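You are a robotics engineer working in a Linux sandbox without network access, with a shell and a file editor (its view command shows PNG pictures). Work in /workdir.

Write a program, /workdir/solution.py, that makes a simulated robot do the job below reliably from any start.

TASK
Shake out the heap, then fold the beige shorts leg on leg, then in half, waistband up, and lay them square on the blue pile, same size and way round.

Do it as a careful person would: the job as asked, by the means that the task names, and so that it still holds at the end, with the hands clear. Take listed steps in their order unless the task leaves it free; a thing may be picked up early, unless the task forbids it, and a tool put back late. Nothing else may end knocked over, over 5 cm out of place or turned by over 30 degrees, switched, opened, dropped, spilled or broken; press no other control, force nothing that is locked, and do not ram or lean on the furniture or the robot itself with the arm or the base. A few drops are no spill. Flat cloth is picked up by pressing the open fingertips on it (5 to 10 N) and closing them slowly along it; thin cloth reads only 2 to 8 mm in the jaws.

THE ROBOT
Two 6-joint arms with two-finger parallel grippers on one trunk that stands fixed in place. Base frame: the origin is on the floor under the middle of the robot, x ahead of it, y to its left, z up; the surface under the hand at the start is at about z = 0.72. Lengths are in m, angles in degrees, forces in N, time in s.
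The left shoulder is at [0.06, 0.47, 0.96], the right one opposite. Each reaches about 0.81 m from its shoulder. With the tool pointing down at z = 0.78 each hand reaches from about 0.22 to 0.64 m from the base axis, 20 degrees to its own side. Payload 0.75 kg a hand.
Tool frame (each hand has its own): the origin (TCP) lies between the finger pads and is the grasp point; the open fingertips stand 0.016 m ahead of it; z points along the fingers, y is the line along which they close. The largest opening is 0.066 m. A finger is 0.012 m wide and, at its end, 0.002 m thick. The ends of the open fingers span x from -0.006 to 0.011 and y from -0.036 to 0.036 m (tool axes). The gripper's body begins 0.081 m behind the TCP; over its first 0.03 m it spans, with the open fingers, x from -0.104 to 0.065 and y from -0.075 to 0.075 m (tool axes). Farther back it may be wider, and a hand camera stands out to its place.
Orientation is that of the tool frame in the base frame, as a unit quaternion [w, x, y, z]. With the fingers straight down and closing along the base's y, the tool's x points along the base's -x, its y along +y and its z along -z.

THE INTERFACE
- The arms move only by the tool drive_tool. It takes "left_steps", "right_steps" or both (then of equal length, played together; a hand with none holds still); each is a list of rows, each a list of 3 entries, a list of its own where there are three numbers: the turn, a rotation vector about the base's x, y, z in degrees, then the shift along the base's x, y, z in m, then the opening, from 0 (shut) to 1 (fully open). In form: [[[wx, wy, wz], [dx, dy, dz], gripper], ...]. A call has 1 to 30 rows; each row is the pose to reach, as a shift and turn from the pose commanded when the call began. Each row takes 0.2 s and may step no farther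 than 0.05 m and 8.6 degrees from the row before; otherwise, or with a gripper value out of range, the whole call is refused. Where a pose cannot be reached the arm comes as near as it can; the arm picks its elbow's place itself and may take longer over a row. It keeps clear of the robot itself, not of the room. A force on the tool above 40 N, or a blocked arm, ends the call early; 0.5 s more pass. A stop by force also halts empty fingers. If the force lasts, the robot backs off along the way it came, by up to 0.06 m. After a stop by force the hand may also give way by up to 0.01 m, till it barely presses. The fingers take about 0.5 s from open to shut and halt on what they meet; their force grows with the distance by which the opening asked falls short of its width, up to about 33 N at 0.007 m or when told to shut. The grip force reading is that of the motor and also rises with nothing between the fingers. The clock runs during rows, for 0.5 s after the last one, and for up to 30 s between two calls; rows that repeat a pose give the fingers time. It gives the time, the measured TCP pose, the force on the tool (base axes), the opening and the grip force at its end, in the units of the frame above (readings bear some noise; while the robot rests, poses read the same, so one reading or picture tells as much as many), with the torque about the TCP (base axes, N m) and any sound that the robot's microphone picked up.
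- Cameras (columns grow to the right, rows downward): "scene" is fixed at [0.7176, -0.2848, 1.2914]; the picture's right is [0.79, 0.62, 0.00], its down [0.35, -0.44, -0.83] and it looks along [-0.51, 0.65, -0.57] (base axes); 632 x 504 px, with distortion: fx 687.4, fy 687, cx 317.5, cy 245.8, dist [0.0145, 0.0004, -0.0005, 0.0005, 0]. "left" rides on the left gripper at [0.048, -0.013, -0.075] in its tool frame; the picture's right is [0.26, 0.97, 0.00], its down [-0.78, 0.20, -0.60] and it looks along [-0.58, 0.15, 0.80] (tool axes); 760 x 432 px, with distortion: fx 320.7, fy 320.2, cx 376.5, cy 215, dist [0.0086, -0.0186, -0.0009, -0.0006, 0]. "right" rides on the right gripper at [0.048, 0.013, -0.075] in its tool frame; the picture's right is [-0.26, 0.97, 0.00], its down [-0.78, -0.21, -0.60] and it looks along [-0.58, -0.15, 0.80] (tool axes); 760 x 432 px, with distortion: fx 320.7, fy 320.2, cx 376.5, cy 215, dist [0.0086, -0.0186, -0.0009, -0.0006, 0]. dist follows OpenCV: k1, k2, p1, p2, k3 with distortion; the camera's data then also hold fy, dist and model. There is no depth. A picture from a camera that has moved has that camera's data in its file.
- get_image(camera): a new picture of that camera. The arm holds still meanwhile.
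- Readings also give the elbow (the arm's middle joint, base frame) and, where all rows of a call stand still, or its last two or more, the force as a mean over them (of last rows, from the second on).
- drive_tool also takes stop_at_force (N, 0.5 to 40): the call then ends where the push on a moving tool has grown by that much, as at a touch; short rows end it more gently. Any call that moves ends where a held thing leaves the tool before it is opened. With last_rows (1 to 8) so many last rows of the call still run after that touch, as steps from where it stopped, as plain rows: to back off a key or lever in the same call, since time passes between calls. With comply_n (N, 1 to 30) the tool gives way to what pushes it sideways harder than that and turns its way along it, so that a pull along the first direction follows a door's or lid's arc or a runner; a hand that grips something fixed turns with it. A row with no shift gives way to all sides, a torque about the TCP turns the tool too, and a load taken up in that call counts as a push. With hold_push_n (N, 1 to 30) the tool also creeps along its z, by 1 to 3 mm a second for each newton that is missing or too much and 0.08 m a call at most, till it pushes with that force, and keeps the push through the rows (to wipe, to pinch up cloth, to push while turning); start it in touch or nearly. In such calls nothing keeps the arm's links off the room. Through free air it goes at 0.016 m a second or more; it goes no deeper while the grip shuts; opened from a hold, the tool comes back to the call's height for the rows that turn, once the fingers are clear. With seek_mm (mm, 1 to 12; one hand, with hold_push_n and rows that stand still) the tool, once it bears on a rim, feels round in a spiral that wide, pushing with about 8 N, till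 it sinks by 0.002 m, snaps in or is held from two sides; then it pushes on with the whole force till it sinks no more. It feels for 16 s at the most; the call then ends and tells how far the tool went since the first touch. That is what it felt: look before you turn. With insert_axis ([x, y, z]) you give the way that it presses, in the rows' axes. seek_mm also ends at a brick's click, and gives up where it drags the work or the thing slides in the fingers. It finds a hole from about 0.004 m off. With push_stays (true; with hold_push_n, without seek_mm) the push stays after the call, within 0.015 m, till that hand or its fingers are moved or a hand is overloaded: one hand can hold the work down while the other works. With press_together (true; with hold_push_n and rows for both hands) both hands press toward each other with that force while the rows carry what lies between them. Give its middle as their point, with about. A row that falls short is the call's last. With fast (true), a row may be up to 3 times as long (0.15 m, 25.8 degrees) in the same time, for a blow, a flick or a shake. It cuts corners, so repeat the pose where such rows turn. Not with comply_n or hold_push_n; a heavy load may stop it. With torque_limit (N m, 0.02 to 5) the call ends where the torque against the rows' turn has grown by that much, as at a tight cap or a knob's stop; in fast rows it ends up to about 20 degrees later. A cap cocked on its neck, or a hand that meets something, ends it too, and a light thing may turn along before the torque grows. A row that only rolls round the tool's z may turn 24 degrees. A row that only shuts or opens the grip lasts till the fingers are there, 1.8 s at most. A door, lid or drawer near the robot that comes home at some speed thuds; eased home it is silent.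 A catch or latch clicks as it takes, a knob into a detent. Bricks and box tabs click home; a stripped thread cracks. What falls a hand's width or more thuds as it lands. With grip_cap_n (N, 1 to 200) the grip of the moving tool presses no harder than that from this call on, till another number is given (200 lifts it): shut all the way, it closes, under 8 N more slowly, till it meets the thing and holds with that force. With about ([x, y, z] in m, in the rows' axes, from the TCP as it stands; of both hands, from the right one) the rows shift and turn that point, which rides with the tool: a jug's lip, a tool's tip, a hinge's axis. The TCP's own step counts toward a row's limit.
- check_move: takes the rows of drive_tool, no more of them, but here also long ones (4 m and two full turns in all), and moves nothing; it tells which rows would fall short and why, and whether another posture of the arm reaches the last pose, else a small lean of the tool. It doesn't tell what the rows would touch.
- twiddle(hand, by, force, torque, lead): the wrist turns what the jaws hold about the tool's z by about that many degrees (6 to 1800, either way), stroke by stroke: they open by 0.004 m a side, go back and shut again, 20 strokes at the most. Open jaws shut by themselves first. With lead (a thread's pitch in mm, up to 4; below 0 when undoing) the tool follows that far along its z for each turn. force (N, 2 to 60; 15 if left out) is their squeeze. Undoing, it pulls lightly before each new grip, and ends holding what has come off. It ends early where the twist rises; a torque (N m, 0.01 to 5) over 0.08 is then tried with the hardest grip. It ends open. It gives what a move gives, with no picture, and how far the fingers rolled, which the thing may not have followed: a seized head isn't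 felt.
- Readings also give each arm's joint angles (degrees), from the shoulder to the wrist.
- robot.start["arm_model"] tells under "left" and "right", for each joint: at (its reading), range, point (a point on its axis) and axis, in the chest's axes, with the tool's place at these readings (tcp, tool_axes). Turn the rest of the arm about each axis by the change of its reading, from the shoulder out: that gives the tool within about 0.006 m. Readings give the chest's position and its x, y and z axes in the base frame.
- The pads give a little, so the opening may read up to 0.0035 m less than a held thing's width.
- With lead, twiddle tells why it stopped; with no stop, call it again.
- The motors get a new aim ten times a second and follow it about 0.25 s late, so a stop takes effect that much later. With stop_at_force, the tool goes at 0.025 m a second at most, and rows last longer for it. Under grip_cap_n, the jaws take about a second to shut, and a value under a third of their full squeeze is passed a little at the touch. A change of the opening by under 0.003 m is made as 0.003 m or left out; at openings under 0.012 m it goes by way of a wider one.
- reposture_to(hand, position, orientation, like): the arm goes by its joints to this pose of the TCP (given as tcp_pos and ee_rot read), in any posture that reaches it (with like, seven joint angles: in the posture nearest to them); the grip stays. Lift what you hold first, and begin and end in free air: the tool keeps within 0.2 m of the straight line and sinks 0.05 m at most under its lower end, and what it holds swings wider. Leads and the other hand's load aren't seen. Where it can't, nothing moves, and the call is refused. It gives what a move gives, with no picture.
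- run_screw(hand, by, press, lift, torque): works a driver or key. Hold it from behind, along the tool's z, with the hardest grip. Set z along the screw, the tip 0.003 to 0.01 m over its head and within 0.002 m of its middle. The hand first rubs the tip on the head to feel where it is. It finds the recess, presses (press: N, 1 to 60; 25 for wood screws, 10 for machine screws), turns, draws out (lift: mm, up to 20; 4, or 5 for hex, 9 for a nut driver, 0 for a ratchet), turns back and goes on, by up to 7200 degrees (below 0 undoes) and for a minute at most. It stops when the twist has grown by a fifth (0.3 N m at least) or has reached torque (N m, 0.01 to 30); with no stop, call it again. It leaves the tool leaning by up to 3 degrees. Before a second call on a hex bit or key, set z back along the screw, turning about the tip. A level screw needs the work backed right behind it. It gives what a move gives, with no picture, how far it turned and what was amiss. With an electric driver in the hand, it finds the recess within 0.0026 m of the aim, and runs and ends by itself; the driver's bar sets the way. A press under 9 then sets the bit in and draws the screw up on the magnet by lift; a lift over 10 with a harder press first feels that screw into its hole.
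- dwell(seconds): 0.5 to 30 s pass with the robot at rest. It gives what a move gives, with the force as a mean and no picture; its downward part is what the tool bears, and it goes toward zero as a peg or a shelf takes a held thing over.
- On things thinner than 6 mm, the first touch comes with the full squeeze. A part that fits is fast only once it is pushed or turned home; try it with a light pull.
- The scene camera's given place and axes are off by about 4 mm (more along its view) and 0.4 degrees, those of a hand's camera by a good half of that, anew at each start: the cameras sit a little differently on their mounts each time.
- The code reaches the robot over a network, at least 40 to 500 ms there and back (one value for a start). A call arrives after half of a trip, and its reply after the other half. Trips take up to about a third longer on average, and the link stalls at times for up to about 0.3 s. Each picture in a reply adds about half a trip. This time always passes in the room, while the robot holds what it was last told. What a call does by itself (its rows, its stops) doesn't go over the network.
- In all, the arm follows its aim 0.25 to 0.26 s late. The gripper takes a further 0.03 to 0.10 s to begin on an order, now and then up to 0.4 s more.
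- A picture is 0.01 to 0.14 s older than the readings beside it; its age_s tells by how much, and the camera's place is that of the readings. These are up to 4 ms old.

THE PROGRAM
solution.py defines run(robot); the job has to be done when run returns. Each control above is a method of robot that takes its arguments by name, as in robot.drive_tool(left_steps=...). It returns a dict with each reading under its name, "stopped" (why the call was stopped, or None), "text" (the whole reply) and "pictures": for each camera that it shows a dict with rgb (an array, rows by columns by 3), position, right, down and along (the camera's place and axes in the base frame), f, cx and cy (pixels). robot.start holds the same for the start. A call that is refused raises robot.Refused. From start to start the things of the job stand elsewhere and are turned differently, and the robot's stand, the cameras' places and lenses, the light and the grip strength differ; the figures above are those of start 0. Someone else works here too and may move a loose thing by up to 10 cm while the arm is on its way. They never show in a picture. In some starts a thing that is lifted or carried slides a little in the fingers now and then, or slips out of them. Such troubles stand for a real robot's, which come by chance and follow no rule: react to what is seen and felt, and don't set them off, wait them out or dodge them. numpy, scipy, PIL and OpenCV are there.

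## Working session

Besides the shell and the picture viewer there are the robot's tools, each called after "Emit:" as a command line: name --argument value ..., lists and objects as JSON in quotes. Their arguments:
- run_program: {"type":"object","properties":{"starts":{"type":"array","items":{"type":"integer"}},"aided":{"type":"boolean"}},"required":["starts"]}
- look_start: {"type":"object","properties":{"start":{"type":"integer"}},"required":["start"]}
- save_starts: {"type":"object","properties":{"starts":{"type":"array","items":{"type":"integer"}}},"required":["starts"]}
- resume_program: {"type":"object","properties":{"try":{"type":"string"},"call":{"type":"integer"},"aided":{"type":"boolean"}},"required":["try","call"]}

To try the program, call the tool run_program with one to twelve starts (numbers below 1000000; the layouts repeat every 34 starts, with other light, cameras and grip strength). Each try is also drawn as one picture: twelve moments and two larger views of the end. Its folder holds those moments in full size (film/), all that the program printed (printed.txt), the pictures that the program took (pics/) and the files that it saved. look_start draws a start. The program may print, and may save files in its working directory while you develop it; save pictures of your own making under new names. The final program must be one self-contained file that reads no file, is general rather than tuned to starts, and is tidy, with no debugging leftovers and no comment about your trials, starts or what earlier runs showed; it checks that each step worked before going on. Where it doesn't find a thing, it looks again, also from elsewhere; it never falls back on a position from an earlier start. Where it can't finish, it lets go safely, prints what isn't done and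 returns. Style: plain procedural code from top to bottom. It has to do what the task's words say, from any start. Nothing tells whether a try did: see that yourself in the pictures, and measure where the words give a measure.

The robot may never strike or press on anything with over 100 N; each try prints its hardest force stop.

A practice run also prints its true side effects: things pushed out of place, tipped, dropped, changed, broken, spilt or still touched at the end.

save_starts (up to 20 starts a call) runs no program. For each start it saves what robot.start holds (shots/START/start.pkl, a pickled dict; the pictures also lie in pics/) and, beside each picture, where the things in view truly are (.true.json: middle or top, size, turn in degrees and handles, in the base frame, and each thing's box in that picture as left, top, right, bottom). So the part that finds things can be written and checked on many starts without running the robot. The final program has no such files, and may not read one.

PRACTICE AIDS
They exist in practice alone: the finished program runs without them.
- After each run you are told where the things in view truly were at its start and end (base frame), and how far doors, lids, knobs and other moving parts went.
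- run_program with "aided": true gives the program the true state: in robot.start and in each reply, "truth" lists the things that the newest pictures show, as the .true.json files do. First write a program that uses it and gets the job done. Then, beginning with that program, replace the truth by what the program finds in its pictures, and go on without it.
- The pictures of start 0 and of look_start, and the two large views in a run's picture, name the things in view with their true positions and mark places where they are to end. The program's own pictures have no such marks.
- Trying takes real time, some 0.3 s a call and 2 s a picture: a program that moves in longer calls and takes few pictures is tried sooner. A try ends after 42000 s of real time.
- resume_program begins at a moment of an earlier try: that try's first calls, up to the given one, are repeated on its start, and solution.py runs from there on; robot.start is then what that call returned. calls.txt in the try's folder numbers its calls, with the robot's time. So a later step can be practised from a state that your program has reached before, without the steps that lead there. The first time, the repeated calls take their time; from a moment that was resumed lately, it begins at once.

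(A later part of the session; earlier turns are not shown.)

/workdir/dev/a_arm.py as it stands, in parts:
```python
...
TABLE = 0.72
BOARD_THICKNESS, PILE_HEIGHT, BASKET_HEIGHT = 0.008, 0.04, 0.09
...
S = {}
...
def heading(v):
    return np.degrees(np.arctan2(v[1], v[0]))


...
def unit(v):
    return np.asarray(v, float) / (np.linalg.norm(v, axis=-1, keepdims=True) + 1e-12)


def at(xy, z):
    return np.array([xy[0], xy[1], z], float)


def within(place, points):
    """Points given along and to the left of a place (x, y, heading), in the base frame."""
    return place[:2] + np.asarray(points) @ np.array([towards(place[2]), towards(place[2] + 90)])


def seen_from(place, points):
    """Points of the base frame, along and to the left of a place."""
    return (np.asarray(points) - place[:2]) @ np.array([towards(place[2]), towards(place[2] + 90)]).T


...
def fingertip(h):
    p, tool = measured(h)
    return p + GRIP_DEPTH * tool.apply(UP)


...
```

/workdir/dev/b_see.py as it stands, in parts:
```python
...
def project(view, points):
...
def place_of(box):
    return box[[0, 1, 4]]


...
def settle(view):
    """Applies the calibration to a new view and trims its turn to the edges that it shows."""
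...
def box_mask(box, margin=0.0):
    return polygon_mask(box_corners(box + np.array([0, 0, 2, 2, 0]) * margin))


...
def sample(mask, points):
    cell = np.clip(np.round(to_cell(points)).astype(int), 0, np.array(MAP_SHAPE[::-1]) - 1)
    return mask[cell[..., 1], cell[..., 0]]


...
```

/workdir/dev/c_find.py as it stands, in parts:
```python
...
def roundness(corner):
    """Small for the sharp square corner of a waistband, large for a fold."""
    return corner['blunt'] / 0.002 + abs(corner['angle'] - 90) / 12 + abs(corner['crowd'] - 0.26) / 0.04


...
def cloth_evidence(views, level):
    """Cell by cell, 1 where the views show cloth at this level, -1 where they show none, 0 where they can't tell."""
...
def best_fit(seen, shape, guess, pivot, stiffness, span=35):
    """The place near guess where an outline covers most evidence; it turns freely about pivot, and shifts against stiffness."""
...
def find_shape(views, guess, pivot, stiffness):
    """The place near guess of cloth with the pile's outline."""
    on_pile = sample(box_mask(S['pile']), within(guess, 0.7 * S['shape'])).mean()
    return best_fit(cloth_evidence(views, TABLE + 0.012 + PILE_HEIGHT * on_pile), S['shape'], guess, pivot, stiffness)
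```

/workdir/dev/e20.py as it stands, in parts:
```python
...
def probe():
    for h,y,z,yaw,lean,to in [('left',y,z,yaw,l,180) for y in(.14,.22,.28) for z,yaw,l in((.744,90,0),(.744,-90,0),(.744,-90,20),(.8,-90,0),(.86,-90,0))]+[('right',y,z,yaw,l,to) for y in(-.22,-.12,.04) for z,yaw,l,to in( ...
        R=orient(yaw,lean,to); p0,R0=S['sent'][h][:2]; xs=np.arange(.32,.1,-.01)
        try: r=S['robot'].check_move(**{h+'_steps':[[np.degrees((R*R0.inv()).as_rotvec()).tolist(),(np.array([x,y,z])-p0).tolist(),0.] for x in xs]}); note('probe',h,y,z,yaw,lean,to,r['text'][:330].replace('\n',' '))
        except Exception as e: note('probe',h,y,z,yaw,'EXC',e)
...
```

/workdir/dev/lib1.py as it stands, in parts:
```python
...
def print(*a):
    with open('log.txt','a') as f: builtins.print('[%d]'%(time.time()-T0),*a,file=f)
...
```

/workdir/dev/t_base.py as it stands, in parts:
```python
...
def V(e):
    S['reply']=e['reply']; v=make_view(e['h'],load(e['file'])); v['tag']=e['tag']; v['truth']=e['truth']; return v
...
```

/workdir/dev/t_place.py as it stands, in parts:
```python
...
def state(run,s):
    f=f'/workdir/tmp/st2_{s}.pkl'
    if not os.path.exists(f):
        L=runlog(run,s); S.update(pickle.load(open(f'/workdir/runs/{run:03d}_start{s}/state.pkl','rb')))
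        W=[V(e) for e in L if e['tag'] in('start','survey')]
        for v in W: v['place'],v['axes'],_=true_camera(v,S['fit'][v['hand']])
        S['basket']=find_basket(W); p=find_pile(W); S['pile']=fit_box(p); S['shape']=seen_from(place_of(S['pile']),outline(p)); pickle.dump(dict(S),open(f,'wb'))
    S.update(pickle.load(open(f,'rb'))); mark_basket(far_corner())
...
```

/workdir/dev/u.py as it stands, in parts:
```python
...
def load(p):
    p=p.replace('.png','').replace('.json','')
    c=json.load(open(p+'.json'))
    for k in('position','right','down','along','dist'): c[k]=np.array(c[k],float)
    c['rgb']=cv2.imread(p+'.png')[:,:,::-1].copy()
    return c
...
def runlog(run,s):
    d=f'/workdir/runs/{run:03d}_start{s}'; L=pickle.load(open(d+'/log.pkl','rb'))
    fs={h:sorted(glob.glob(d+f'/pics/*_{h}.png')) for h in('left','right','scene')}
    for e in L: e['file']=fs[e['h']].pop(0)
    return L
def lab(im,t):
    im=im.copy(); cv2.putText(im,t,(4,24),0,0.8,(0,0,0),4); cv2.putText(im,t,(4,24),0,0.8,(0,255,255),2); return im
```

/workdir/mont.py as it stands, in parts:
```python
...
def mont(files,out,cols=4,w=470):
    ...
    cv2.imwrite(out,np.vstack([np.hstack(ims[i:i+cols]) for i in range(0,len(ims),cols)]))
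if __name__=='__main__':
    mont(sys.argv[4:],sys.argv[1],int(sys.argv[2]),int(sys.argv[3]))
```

View /workdir/tmp/a.png

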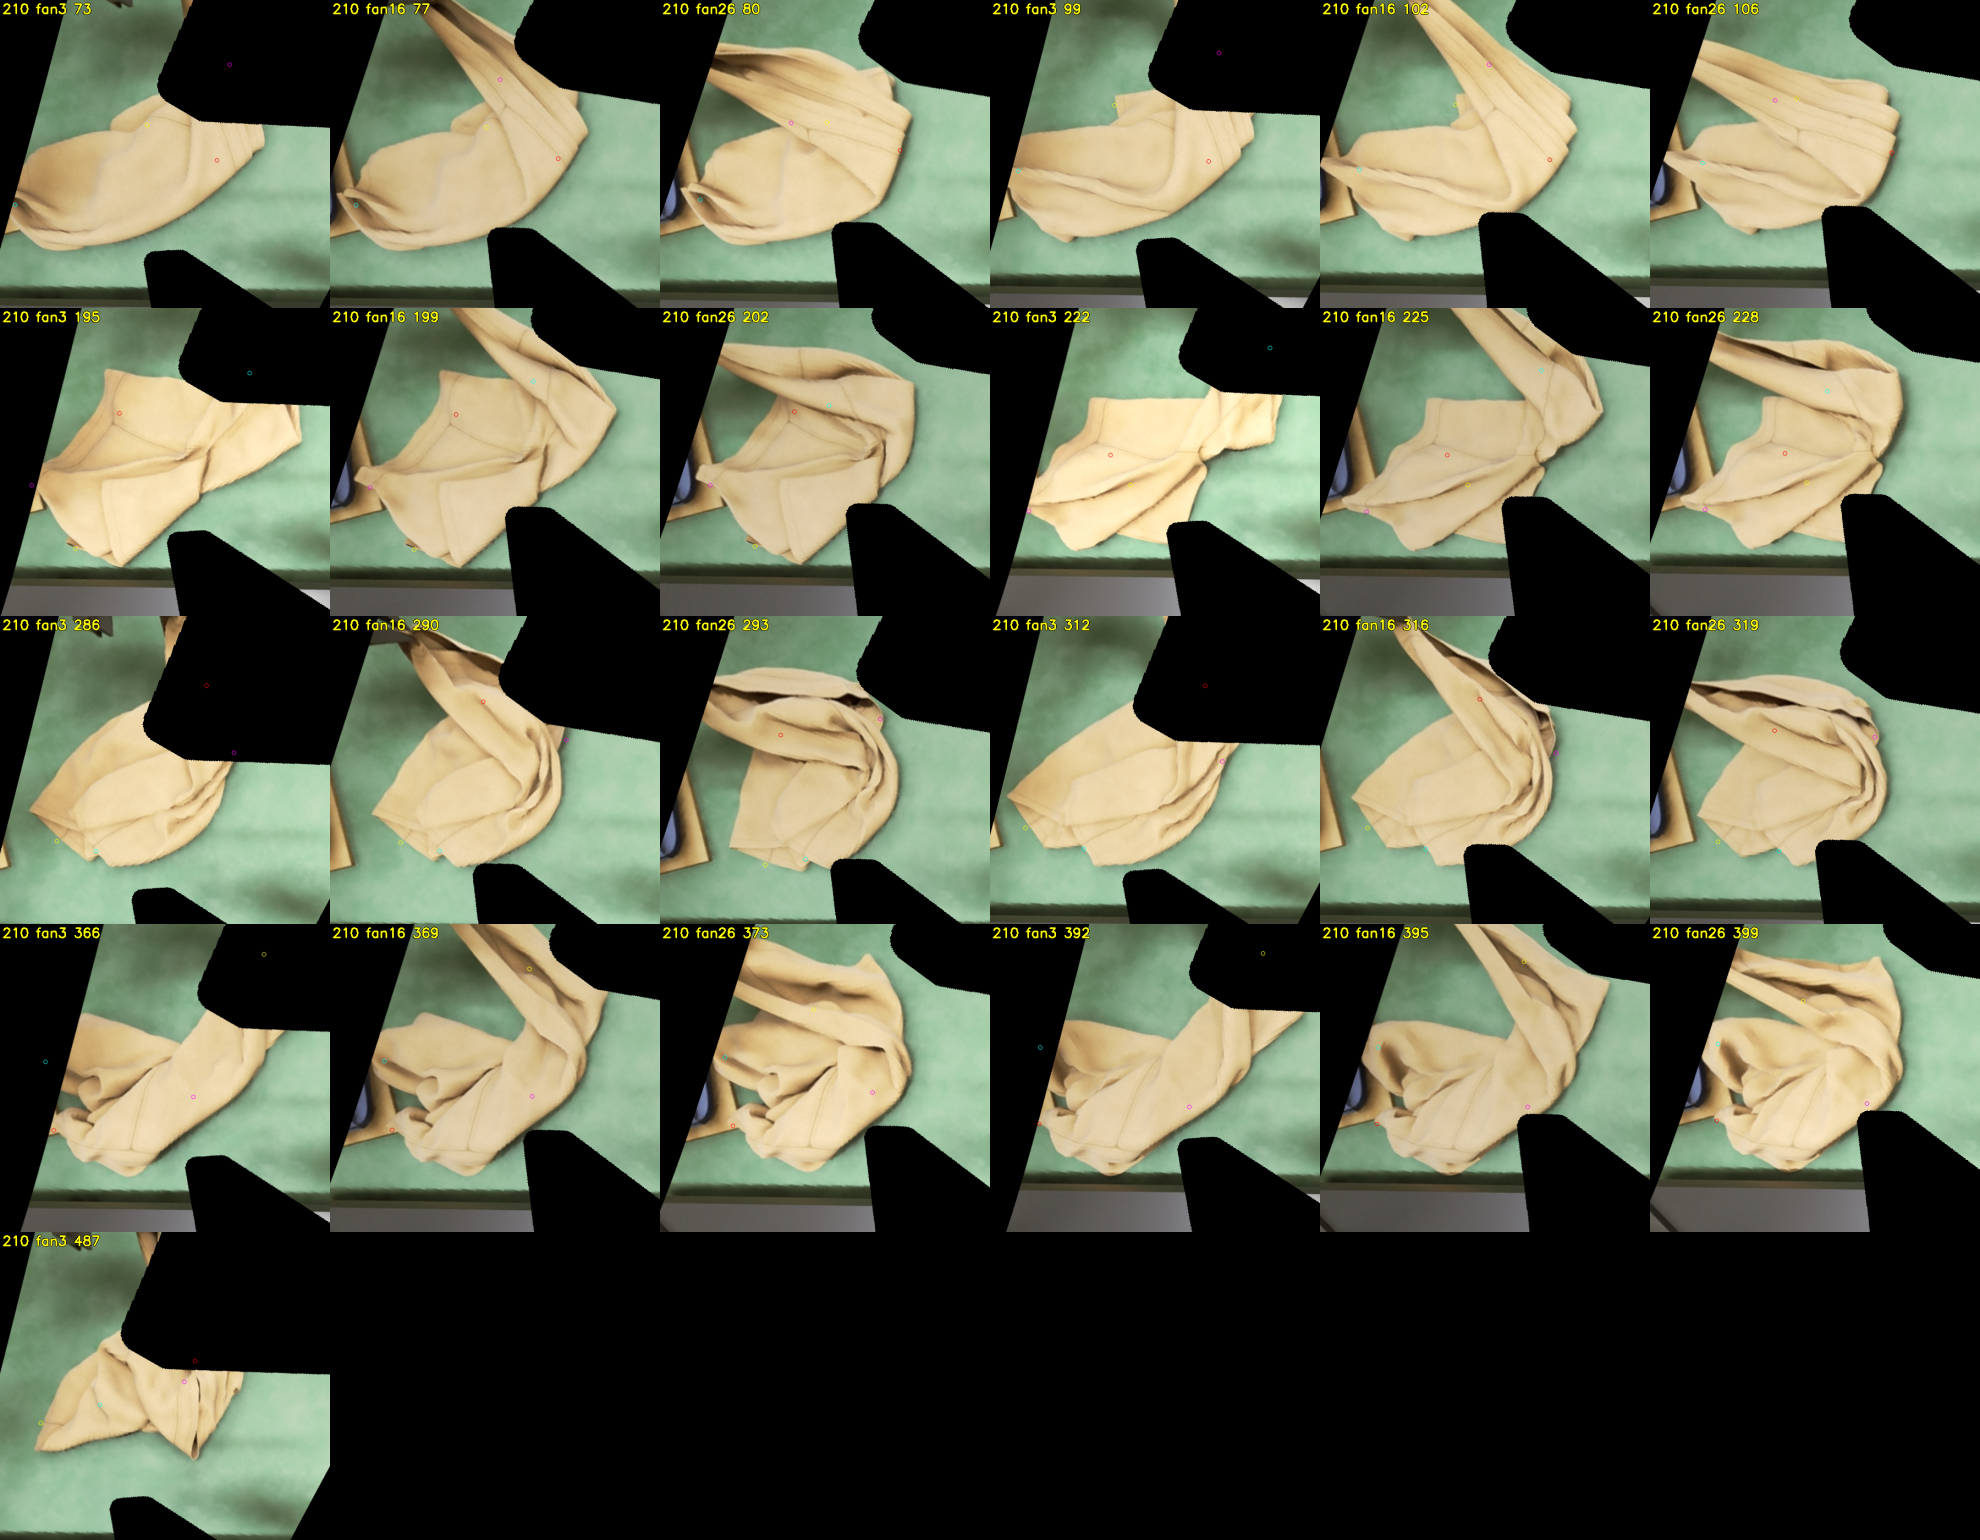

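```bash
cd /workdir/dev; cat > t_watch.py <<'E'
from t_base import *
import re
run=int(sys.argv[1]); ims=[]
for s in map(int,sys.argv[2].split(',')):
    d=f'/workdir/runs/{run:03d}_start{s}'; L=runlog(run,s); st=pickle.load(open(d+'/state.pkl','rb')); S.update(st); txt=open(d+'/log.txt').read()
    seen=[eval(x) for x in re.findall(r'towed .* seen (\[.*?\])',txt)]; k=[eval(x) for x in re.findall(r'stacked (\[.*?\])',txt)][0]
    j=[i for i,e in enumerate(L) if e['tag']=='end'][0]; n=sum(e['tag']=='carry' for e in L[:j]); end=place_of(S['pile'])+k
    for e in (L[j-1],L[j+2]):
        v=settle(V(e)); im=np.ascontiguousarray(v['rgb'][:,:,::-1]); c=project(v,at(end,.77)); r=0.27*v['f']/np.linalg.norm(v['place']-at(end,.77)); z=240/r
        im=cv2.warpAffine(im,np.array([[z,0,240-z*c[0]],[0,z,190-z*c[1]]]),(480,380),flags=cv2.INTER_CUBIC)
        for p,col in((np.array(seen[n-1]),(0,0,255)),(end,(255,255,0))):
            q=(project(v,np.c_[within(p,S['shape']),np.full(len(S['shape']),.772)])-c)*z+[240,190]; cv2.polylines(im,[np.int32(q)],True,col,1)
        ims.append(lab(im,str(s)))
mont(ims,'/workdir/tmp/a.png',4,480)
E
python3 t_watch.py 28 233,226,221,217,206,204,224,211
```

```text
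(no output)
```

View /workdir/tmp/a.png

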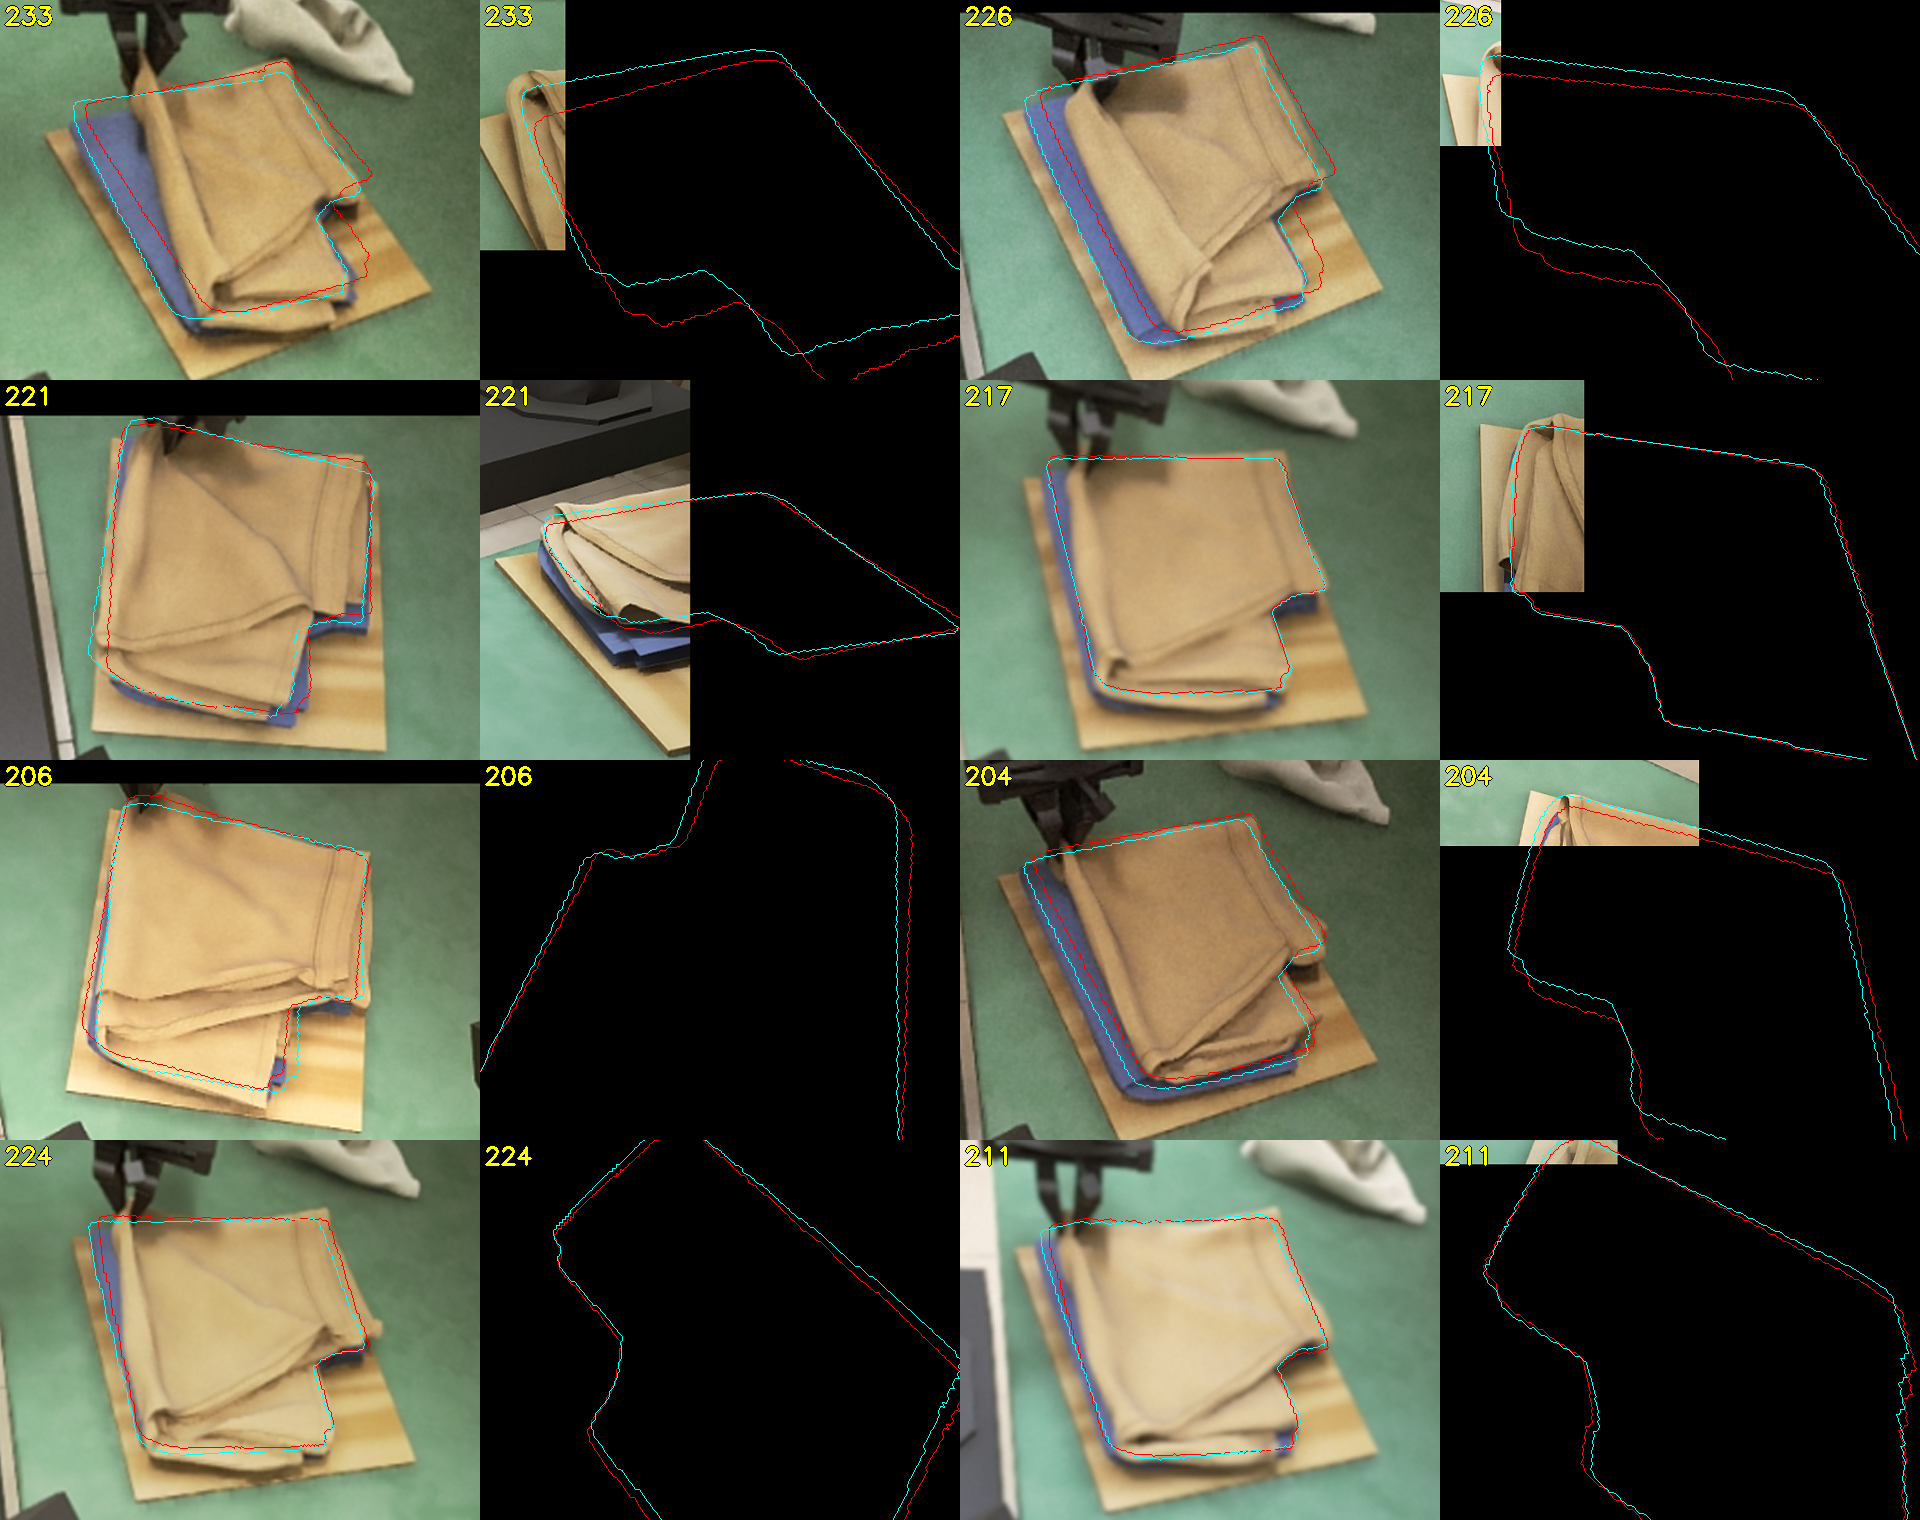

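```bash
cd /workdir/runs; awk '/misfit/{f=1} f{print} /stacked/{exit}' 028_start233/log.txt | grep -v -E "TRUTH|towed" | cut -d'|' -f2- | cut -c1-190; for d in 028_*; do echo $d $(grep -E "] (over left|laid left|laid right|over right)" $d/log.txt | head -4 | sed -E 's/.*] (over|laid) (.)[a-z]+ .*err (\[[^]]*\]).*/\1\2\3/'); done
```

```text
226.0] misfit 0.022
226.0] bites [([0.543, 0.088], (-14, 12)), ([0.335, 0.087], (10, 32))]
232.2] track [-4.0, 2.0] 0.991
232.2] track [8.0, 2.0] 0.998
234.1] low left [0.529, 0.095, 0.753] err [-3, 2, -10] r [0.5, 0.6, 0.2] Fz 3.9 w 65.5 g 0.1
234.1] low right [0.333, 0.084, 0.758] err [1, 1, -6] r [-0.2, -0.0, -0.1] Fz 4.8 w 65.9 g 0.0
236.4] press left [0.537, 0.091, 0.741] err [5, -3, -1] r [0.3, -1.4, 0.0] Fz 11.6 w 65.5 g 0.3
236.4] press right [0.337, 0.09, 0.747] err [4, 7, 4] r [-0.9, -1.2, -0.1] Fz 10.6 w 65.9 g 0.1
239.3] shut left [0.532, 0.087, 0.741] err [1, -6, -1] r [0.2, -1.0, 0.0] Fz 5.3 w 3.6 g 33.4
239.3] shut right [0.342, 0.089, 0.747] err [7, 6, -1] r [-1.0, -1.5, 0.2] Fz 4.5 w 7.9 g 23.6
241.1] lift left [0.526, 0.093, 0.762] err [-5, 0, -24] r [-0.7, 1.0, 0.1] Fz -8.3 w 4.0 g 15.1
241.1] lift right [0.336, 0.081, 0.767] err [1, -2, -25] r [1.0, 0.4, -0.5] Fz -8.0 w 7.6 g 21.3
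248.3] low left [0.527, 0.089, 0.759] err [2, -1, -4] r [0.1, -0.2, -0.2] Fz 3.4 w 65.5 g 0.1
250.6] press left [0.528, 0.087, 0.741] err [3, -3, -1] r [0.6, -1.1, -0.1] Fz 11.4 w 65.5 g 0.0
253.8] shut left [0.523, 0.084, 0.741] err [0, -6, -1] r [0.6, -1.2, 0.2] Fz 4.3 w 5.0 g 32.4
255.5] lift left [0.517, 0.091, 0.759] err [-7, 2, -27] r [-1.0, 1.5, 0.3] Fz -8.4 w 5.8 g 14.8
260.7] STOPPED None row 1 (row 1: the arm can't take that pose from this posture; short by 0.007 m and 0.0 degrees) [1, 2, 3, 4]
263.9] STOPPED None row 8 (row 8: the arm can't take that pose from this posture; short by 0.021 m and 0.0 degrees) [4, 7, 10]
263.9] shake left [0.625, 0.256, 1.108] err [0, 0, 0] r [0.0, 0.0, 0.0] Fz -8.1 w 5.8 g 14.0
263.9] shake right [0.5, 0.103, 1.065] err [0, 0, 0] r [0.0, 0.0, 0.0] Fz -3.6 w 7.2 g 20.4
263.9] hung left [0.625, 0.256, 1.108] err [0, 0, 0] r [0.0, 0.0, 0.0] Fz -8.1 w 5.8 g 14.0
263.9] hung right [0.5, 0.103, 1.065] err [0, 0, 0] r [0.0, 0.0, 0.0] Fz -3.6 w 7.2 g 20.4
263.9] span 0.189 0.192
267.9] over left [0.466, 0.372, 0.776] err [-10, -13, 17] r [1.5, -0.2, 1.2] Fz -6.7 w 5.4 g 13.9
267.9] over right [0.347, 0.203, 0.821] err [3, -5, 10] r [1.0, -1.7, 0.3] Fz -0.9 w 6.8 g 19.5
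267.9] place [0.505, 0.415, -40.0]
273.5] folded [0.468, 0.254, -41.0] grip [-0.082, 0.102] 0.021
280.5] STOPPED None row 16 (row 16: the arm is stretched; short by 0.003 m and 4.0 degrees) [16]
299.7] stacked [-0.009, -0.008, -4.37] 0.023 [0.457, 0.619, 0.752]
028_start204 laidl[-4, -4, -3] laidr[-10, 10, -4] overl[6, -9, -8] overr[11, 0, -2]
028_start205 laidl[-10, -11, -5] laidr[-17, 12, -5] overl[5, -7, -4] overr[4, 4, -4]
028_start206 laidl[-5, -7, -3] laidr[-9, 8, -6] overl[6, -1, -8] overr[2, 1, -4]
028_start207 laidl[-3, -7, -6] laidr[-11, 9, -6] overl[4, -7, -4] overr[5, 1, -8]
028_start209 laidl[-6, -9, -3] laidr[-11, 10, -6]
028_start210
028_start211 laidl[-3, -3, -9] laidr[-11, 9, -7] overl[1, -5, -6] overr[2, 2, -8]
028_start217 laidl[-8, -11, -4] laidr[-13, 14, -5] overl[4, -8, -3] overr[6, 1, -6]
028_start221 laidl[-5, -4, -5] laidr[-9, 13, -7] overl[5, 0, -6] overr[6, 5, -5]
028_start224 laidl[-6, -6, -5] laidr[-11, 11, -9] overl[1, -5, 4] overr[2, 0, 0]
028_start226 laidl[-2, -9, -3] laidr[-17, 13, -5] overl[5, -4, -6] overr[2, 3, -7]
028_start233 laidl[-5, -2, -7] laidr[-4, 7, -6] overl[-10, -13, 17] overr[3, -5, 10]
```

```bash
cd /workdir/runs; ls 028_start233; grep -n -E " (25[5-9]|26[0-8])\.[0-9]" 028_start233/calls.txt | cut -c1-300; grep -h -E "STOPPED None" 02[5-8]_*/log.txt | cut -d'|' -f2- | cut -c1-200 | sed -E 's/the arm//' | head -40; grep -h -E "STOPPED stopped" 028_*/log.txt | grep -v "left the tool" | head -2
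```

```text
calls.txt
film
film.png
log.pkl
log.txt
pics
printed.txt
solution.py
state.pkl
139:139 255.5 s drive_tool
140:140 258.8 s drive_tool
141:141 260.7 s drive_tool
142:142 263.9 s drive_tool
143:143 264.1 s get_image
144:144 267.9 s drive_tool
216.9] STOPPED None row 6 (row 6:  would meet the robot's body; short by 0.004 m and 0.0 degrees) [3, 6, 8, 10]
217.9] STOPPED None row 1 (row 1:  would meet the robot's body; short by 0.03 m and 1.0 degrees) [2, 5]
213.3] STOPPED None row 16 (row 16:  would meet the other arm; short by 0.043 m and 18.0 degrees) [12, 19, 21]
214.6] STOPPED None row 1 (row 1:  would meet the other arm; short by 0.036 m and 12.0 degrees) [7]
216.1] STOPPED None row 2 (row 2:  would meet the other arm; short by 0.028 m and 15.0 degrees) [13]
219.1] STOPPED None row 2 (row 2:  would meet the other arm; short by 0.013 m and 10.0 degrees) [2, 5, 7]
220.3] STOPPED None row 1 (row 1:  would meet the other arm; short by 0.013 m and 4.0 degrees) [6, 8]
221.6] STOPPED None row 1 (row 1:  would meet the other arm; short by 0.038 m and 7.0 degrees) [7]
237.3] STOPPED None row 3 (row 3:  would meet the robot's body; short by 0.007 m and 0.0 degrees) [3]
238.2] STOPPED None row 1 (row 1:  would meet the robot's body; short by 0.0 m and 0.0 degrees) [3]
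157.5] STOPPED None row 12 (row 12:  would meet the other arm; short by 0.03 m and 0.0 degrees) [10, 12]
158.9] STOPPED None row 4 (row 4:  would meet the other arm; short by 0.023 m and 0.0 degrees) [2, 4]
159.6] STOPPED None row 1 (row 1:  would meet the other arm; short by 0.035 m and 0.0 degrees) [1, 2]
160.4] STOPPED None row 1 (row 1:  would meet the other arm; short by 0.028 m and 1.0 degrees) [2]
166.3] STOPPED None row 12 (row 12:  would meet the other arm; short by 0.028 m and 0.0 degrees) [10, 12]
167.7] STOPPED None row 4 (row 4:  would meet the other arm; short by 0.02 m and 0.0 degrees) [2, 4]
168.5] STOPPED None row 1 (row 1:  would meet the other arm; short by 0.029 m and 1.0 degrees) [3, 4]
169.2] STOPPED None row 1 (row 1:  would meet the other arm; short by 0.031 m and 0.0 degrees) [3]
175.4] STOPPED None row 12 (row 12:  would meet the other arm; short by 0.015 m and 0.0 degrees) [10, 12]
176.8] STOPPED None row 4 (row 4:  would meet the other arm; short by 0.02 m and 0.0 degrees) [2, 4]
260.7] STOPPED None row 1 (row 1:  can't take that pose from this posture; short by 0.007 m and 0.0 degrees) [1, 2, 3, 4]
263.9] STOPPED None row 8 (row 8:  can't take that pose from this posture; short by 0.021 m and 0.0 degrees) [4, 7, 10]
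280.5] STOPPED None row 16 (row 16:  is stretched; short by 0.003 m and 4.0 degrees) [16]
[264|61.4] STOPPED stopped in row 6 (right hand): the force on the tool passed its limit at 40 N (the readings are from after the stop); the commanded pose is now the measured one  [3]
[1334|213.0] STOPPED stopped in row 2 (left hand): the force on the tool passed its limit at 50 N (the readings are from after the stop); the commanded pose is now the measured one  [1, 2]
```

```bash
cd /workdir/dev; cat > t_wdata.py <<'E'
from t_base import *
import re
def kab(A,B):
    a,b=A-A.mean(0),B-B.mean(0); t=np.degrees(np.arctan2((a[:,0]*b[:,1]-a[:,1]*b[:,0]).sum(),(a*b).sum())); return np.r_[B.mean(0)-within(np.r_[0,0,t],A.mean(0)),t]
def pts(e):
    t=e['truth']['beige shorts']; return np.array(t['own_corners']+[t['neck']]*2)[:,:2]
out=[]
for d in sorted(sum((glob.glob('/workdir/runs/%s_start*'%r) for r in sys.argv[1].split(',')),[])):
    s=int(d.split('start')[1]); L=runlog(int(d.split('/')[-1][:3]),s); st=pickle.load(open(d+'/state.pkl','rb')); S.update(st); txt=open(d+'/log.txt').read()
    T=[[eval(y) for y in x] for x in re.findall(r'towed \S+ aim (\[.*?\]) hand (\[.*?\]) seen (\[.*?\])',txt)]; F=[eval(x) for x in re.findall(r'folded (\[.*?\]) grip',txt)]; G=[eval(x) for x in re.findall(r'folded \[.*?\] grip (\[.*?\])',txt)]
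    js=[i for i,e in enumerate(L) if e['tag']=='end']
    if not js: continue
    j=js[0]; W=[settle(V(e)) for e in L[j:j+2]]; end=find_shape(W,place_of(S['pile']),S['pile'][:2],.3); A=seen_from(end,pts(L[j+1]))
    C=[e for e in L[:j] if e['tag']=='carry']; f=[e for e in L[:j] if e['tag']=='folded'][-1]
    v=settle(V(f)); out.append(dict(s=s,i=-1,st=st,view=v,true=kab(A,pts(f)),hand=fingertip('left') if 0 else None,seen=np.array(F[0]),grip=np.array(G[0])))
    for i,e in enumerate(C):
        v=settle(V(e)); out.append(dict(s=s,i=i,st=st,view=v,true=kab(A,pts(e)),aim=np.array(T[i][0]),hand=np.array(T[i][1]),seen=np.array(T[i][2]),grip=np.array(G[0])))
pickle.dump(out,open('/workdir/tmp/wdata.pkl','wb'))
for s in sorted({o['s'] for o in out}):
    O=[o for o in out if o['s']==s]
    print(s,'err',' '.join('%3d %3d %4.1f |'%(*(seen_from(o['true'],o['seen'][:2])*1000),o['seen'][2]-o['true'][2]) for o in O))
    print('    grip',(O[0]['grip']*1000).round(),' '.join('%4d %3d z%3d |'%(*(seen_from(o['true'],o['hand'][:2])*1000),o['hand'][2]*1000) for o in O[1:]))
E
python3 t_wdata.py 028
```

```text
204 err  14 -14  3.4 |  20 -11  1.6 |  22 -12 -0.8 |  18   4 -2.4 |  17  12 -1.1 |  10   8 -1.3 |  13   7 -0.6 |
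    grip [-109.  111.]  -88  89 z795 |  -93  96 z789 |  -88 116 z797 |  -92 122 z801 | -101 121 z802 |  -99 121 z802 |
205 err   0   0  1.0 |   7   3  1.3 |   5   1 -1.3 |   6   1 -2.7 |   5   5 -2.6 |   0   3 -1.3 |   2   2 -2.2 |
    grip [-109.  107.]  -92 104 z803 |  -96 109 z796 |  -96 112 z799 |  -98 114 z801 | -105 116 z802 | -105 117 z801 |
206 err   2  -7 -0.6 |   6 -15 -2.0 |   3  -5 -4.5 |   1   2 -6.2 |   1  10 -4.2 |  -2   9 -3.1 |  -2   7 -4.0 |
    grip [-107.  104.]  -90  96 z801 |  -91 111 z792 |  -93 121 z795 |  -97 124 z796 | -107 125 z799 | -107 125 z800 |
207 err  10 -10  4.2 |  18 -10  2.0 |  22  -9  0.3 |  18  -4 -1.4 |  15   4  0.5 |   8  10 -0.8 |   9   8 -0.0 |
    grip [-99. 106.]  -77  89 z799 |  -82  95 z789 |  -80 103 z794 |  -81 109 z798 |  -92 116 z800 |  -90 119 z802 |
211 err   9 -22  7.9 |  11 -15  5.3 |  11 -14  3.5 |   9 -10  0.8 |   6   0 -0.5 |   2   3  0.0 |   2   0 -2.6 |
    grip [-112.   97.] -100  64 z800 | -106  76 z792 | -107  83 z796 | -107  99 z799 | -115 108 z800 | -111 112 z802 |
217 err   0  -2 -0.3 |   6  -1 -0.6 |   5  -3 -2.3 |   3  -2 -4.3 |   2   8 -1.9 |   2   7 -0.9 |   0   4 -1.6 |
    grip [-100.  108.]  -86 105 z797 |  -90 109 z789 |  -89 113 z791 |  -90 116 z793 |  -99 117 z794 |  -99 117 z795 |
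221 err   3   0  2.0 |   8  -3  1.3 |   4  -4 -0.4 |   1  -3  0.2 |   0   5  0.7 |   3   6  2.2 |   9   6  4.7 |
    grip [-87.  93.]  -75  81 z794 |  -75  88 z795 |  -81  89 z796 |  -84  97 z798 |  -86  99 z801 |  -85 100 z802 |
224 err   0  -2  0.7 |   5  -1 -0.6 |   5  -1 -1.4 |   5  -3 -3.3 |   2   3 -1.5 |   4   4  0.5 |   4   3 -1.9 |
    grip [-100.  103.]  -83  98 z812 |  -90 105 z802 |  -91 107 z804 |  -96 107 z805 | -101 108 z809 |  -98 114 z809 |
226 err   0  -1  0.1 |  10   4  1.1 |  14   4 -2.3 |  10   0 -4.5 |  20  13  3.7 |  17  10  4.2 |  18   6  3.1 |
    grip [-82.  88.]  -68  93 z797 |  -69 100 z790 |  -69  99 z795 |  -73 102 z797 |  -81 103 z799 |  -80 105 z800 |
233 err   9  -7  1.8 |  18  -6  0.4 |  16 -10 -3.6 |  19  -3 -1.7 |  22   8  5.6 |  21   8  5.7 |  23   6  5.8 |
    grip [-82. 102.]  -48  85 z825 |  -62  94 z812 |  -63  99 z815 |  -70 100 z821 |  -73 102 z824 |  -72 107 z824 |
```

```bash
cd /workdir/dev; cat > t_wfit.py <<'E'
from t_base import *
O=[o for o in pickle.load(open('/workdir/tmp/wdata.pkl','rb')) if o['i']>=2]
for o in O:
    S.update(o['st']); hand=np.r_[o['hand'][:2],o['aim'][2]]; o['h']=hand
    g=np.r_[within(hand,-o['grip']),hand[2]]; on=sample(box_mask(S['pile']),within(g,0.7*S['shape'])).mean(); o['on']=on
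    o['ev']=cloth_evidence([o['view']],TABLE+0.012+PILE_HEIGHT*on)
def test(w,k,off,neg=1):
    E=[]
    for o in O:
        S.update(o['st']); hand=o['h']; g=np.r_[within(hand,-o['grip']-off),hand[2]]; ev=o['ev'].copy()
        if w: ev[box_mask(np.r_[within(g,(-0.139-0.1+w,0)),0.2,0.5,g[2]])]=0
        ev[ev<0]*=neg
        p=best_fit(ev,S['shape'],g,hand[:2],k,12); E.append(np.r_[seen_from(o['true'],p[:2])*1000,p[2]-o['true'][2],o['i']])
    E=np.array(E); l=E[:,3]>=4
    print(w,k,off,neg,'mid',E[~l,:3].mean(0).round(1),E[~l,:3].std(0).round(1),'late',E[l,:3].mean(0).round(1),E[l,:3].std(0).round(1),np.abs(E[l,:3]-E[l,:3].mean(0)).max(0).round(1),flush=True)
for a in eval(sys.argv[1]): test(*a)
E
python3 t_wfit.py "[(0,4,(0,0)),(0.05,4,(0,0)),(0.07,4,(0,0)),(0.09,4,(0,0)),(0.07,1,(0,0)),(0.07,15,(0.004,0.012)),(0.07,4,(0.004,0.012)),(0,30,(0.004,0.012))]"
```

```text
0 4 (0, 0) 1 mid [ 9.5  2.5 -1.3] [7.2 6.2 2.7] late [7.6 6.1 0.4] [7.6 2.8 2.9] [14.9  6.4  5.4]
0.05 4 (0, 0) 1 mid [-6.   1.4 -3.9] [5.  5.6 2.7] late [ 1.1  6.8 -0.7] [5.4 2.8 2.8] [10.2  6.5  5.3]
0.07 4 (0, 0) 1 mid [-5.7  1.1 -3.7] [5.2 6.1 2.7] late [ 0.8  7.  -0.8] [5.4 2.7 2.7] [9.9 6.6 5.5]
0.09 4 (0, 0) 1 mid [-5.7  0.3 -3.6] [5.  5.6 2.7] late [ 0.8  6.9 -0.7] [5.5 2.7 2.6] [11.4  6.6  5.4]
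0.07 1 (0, 0) 1 mid [-8.8  1.7 -2.2] [5.8 7.9 3.3] late [1.4 6.  0. ] [5.7 3.7 2.6] [12.1  8.2  5.2]
0.07 15 (0.004, 0.012) 1 mid [-0.4 -6.5 -1.6] [5.1 4.9 2.5] late [3.2 3.3 2.2] [6.6 1.9 2.8] [13.5  3.2  5.4]
0.07 4 (0.004, 0.012) 1 mid [-5.  -3.2 -1.2] [4.6 5.9 2.5] late [2.5 3.6 1.8] [5.5 2.4 2.5] [12.4  6.1  4.9]
0 30 (0.004, 0.012) 1 mid [ 9.6 -3.1  1.5] [7.2 6.6 3. ] late [5.7 3.8 2.9] [7.4 3.7 2.9] [14.9 10.   5.8]
```

```bash
cd /workdir/dev; cat > t_bl.py <<'E'
from t_base import *
for d in sorted(glob.glob('/workdir/runs/%s_start*'%sys.argv[1])):
    L=pickle.load(open(d+'/log.pkl','rb')); last={}; o=[]
    for e in L:
        for n in('folded blue shorts','pile board'):
            t=e['truth'].get(n)
            if t:
                p=np.r_[np.array(t['centre'][:2])*1000,t['yaw']]
                if n in last and np.abs(p-last[n]).max()>2.5: o.append('%s %s@%d %s'%(n[:4],e['tag'],e['t'],(p-last[n]).round().astype(int).tolist())); last[n]=p
                last.setdefault(n,p)
    if o: print(d[-12:],o)
E
python3 t_bl.py '02[4-8]'; grep -E "] (towed|folded|pile|over|place)" ../runs/028_start206/log.txt | cut -d'|' -f2- | cut -c1-150 | tail -11
```

```text
/026_start88 ['fold carry@231 [-31, 17, 7]', 'fold carry@232 [-20, 6, 7]']
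028_start205 ['fold probe@244 [1, 5, 0]']
028_start206 ['fold probe@282 [5, 2, -1]', 'fold carry@484 [-21, 22, 8]']
028_start211 ['fold fan26@368 [2, 3, 0]']
028_start221 ['fold probe@273 [3, 2, 0]']
028_start226 ['fold probe@272 [7, 1, -1]', 'pile probe@272 [5, 0, -1]']
421.4] pile [0.004, 0.002, 0.0] 0.98
466.5] over left [0.39, 0.188, 0.753] err [5, -2, -7] r [-0.9, -1.9, -0.5] Fz -3.7 w 4.7 g 11.7
466.5] over right [0.322, -0.002, 0.759] err [4, 3, 0] r [-0.8, -0.4, 0.2] Fz 5.0 w 7.0 g 18.0
466.5] place [0.4, 0.22, -20.0]
471.9] folded [0.448, 0.049, -27.0] grip [-0.111, 0.097] 0.024
479.0] towed 0.0 aim [0.516, 0.31, -61.552] hand [0.514, 0.303, 0.8] seen [0.468, 0.173, -68.552] grip [-0.104, 0.09]
480.9] towed 0.001 aim [0.521, 0.398, -57.666] hand [0.522, 0.395, 0.791] seen [0.496, 0.253, -58.666] grip [-0.108, 0.096]
482.7] towed 0.001 aim [0.476, 0.455, -40.576] hand [0.477, 0.455, 0.794] seen [0.497, 0.315, -40.576] grip [-0.106, 0.094]
484.2] towed 0.001 aim [0.424, 0.481, -25.026] hand [0.426, 0.482, 0.798] seen [0.478, 0.351, -26.026] grip [-0.104, 0.095]
485.7] towed 0.001 aim [0.395, 0.508, -19.1] hand [0.395, 0.509, 0.799] seen [0.46, 0.377, -21.1] grip [-0.109, 0.099]
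487.1] towed 0.007 aim [0.38, 0.527, -18.724] hand [0.38, 0.527, 0.8] seen [0.448, 0.391, -20.724] grip [-0.112, 0.102]
```

```bash
cd /workdir/dev; cat > t_probe.py <<'E'
from t_base import *
def label(t,p):
    C=np.array(t['own_corners']); d=np.linalg.norm(C[:,:2]-p,axis=1)+np.maximum(C[:,2]-.76,0); W=(d[2:]<.035).sum()
    return ('W'*W+'O'*int((d[:2]<.035).sum())) or ('M' if np.linalg.norm(np.array(t['neck'][:2])-p)<.04 else '-')
def patch(v,c,z=0.726,px=0.0005,r=0.06):
    a=heading(unit(sum(c['edges']))); g=np.mgrid[-0.025:0.095:px,-r:r:px].transpose(1,2,0); P=within(np.r_[c['point'],a],g*[1,1])
    uv=np.float32(project(v,np.dstack([P,np.full(P.shape[:2],z)]))); return cv2.remap(v['rgb'],uv,None,cv2.INTER_CUBIC)[:,:,::-1]
if __name__=='__main__':
  data=[]
  for d in sorted(glob.glob('/workdir/runs/%s_start*'%sys.argv[1])):
    s=int(d.split('start')[1]); L=runlog(int(d.split('/')[-1][:3]),s); st=pickle.load(open(d+'/state.pkl','rb')); S.update(st)
    for j,e in enumerate(L):
        if e['tag']=='probe' and 'corner' in e:
            k=max(i for i in range(j) if L[i]['tag']=='heap'); c=e['corner']
            data.append(dict(s=s,t=e['t'],c=c,lab=label(e['truth']['beige shorts'],c['point']),near=settle(V(e)),far=[settle(V(x)) for x in L[k-1:k+1]]))
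  pickle.dump(data,open('/workdir/tmp/probe.pkl','wb')); data.sort(key=lambda a:a['lab'][0]!='W')
  print(len(data),[d['lab'] for d in data])
  mont([lab(np.ascontiguousarray(patch(d['near'],d['c'])),'%s %d %.1f'%(d['lab'],d['s'],roundness(d['c']))) for d in data][:56],'/workdir/tmp/a.png',8,240)
E
python3 t_probe.py 028
```

```text
52 ['W', 'W', 'W', 'W', 'W', 'W', 'W', 'W', 'W', 'W', 'W', 'W', 'W', 'W', 'M', '-', 'M', '-', '-', 'M', '-', '-', '-', '-', '-', '-', '-', '-', '-', '-', 'M', 'M', '-', '-', '-', '-', 'M', '-', '-', '-', '-', 'M', 'O', '-', '-', 'O', '-', '-', 'O', '-', '-', '-']
```

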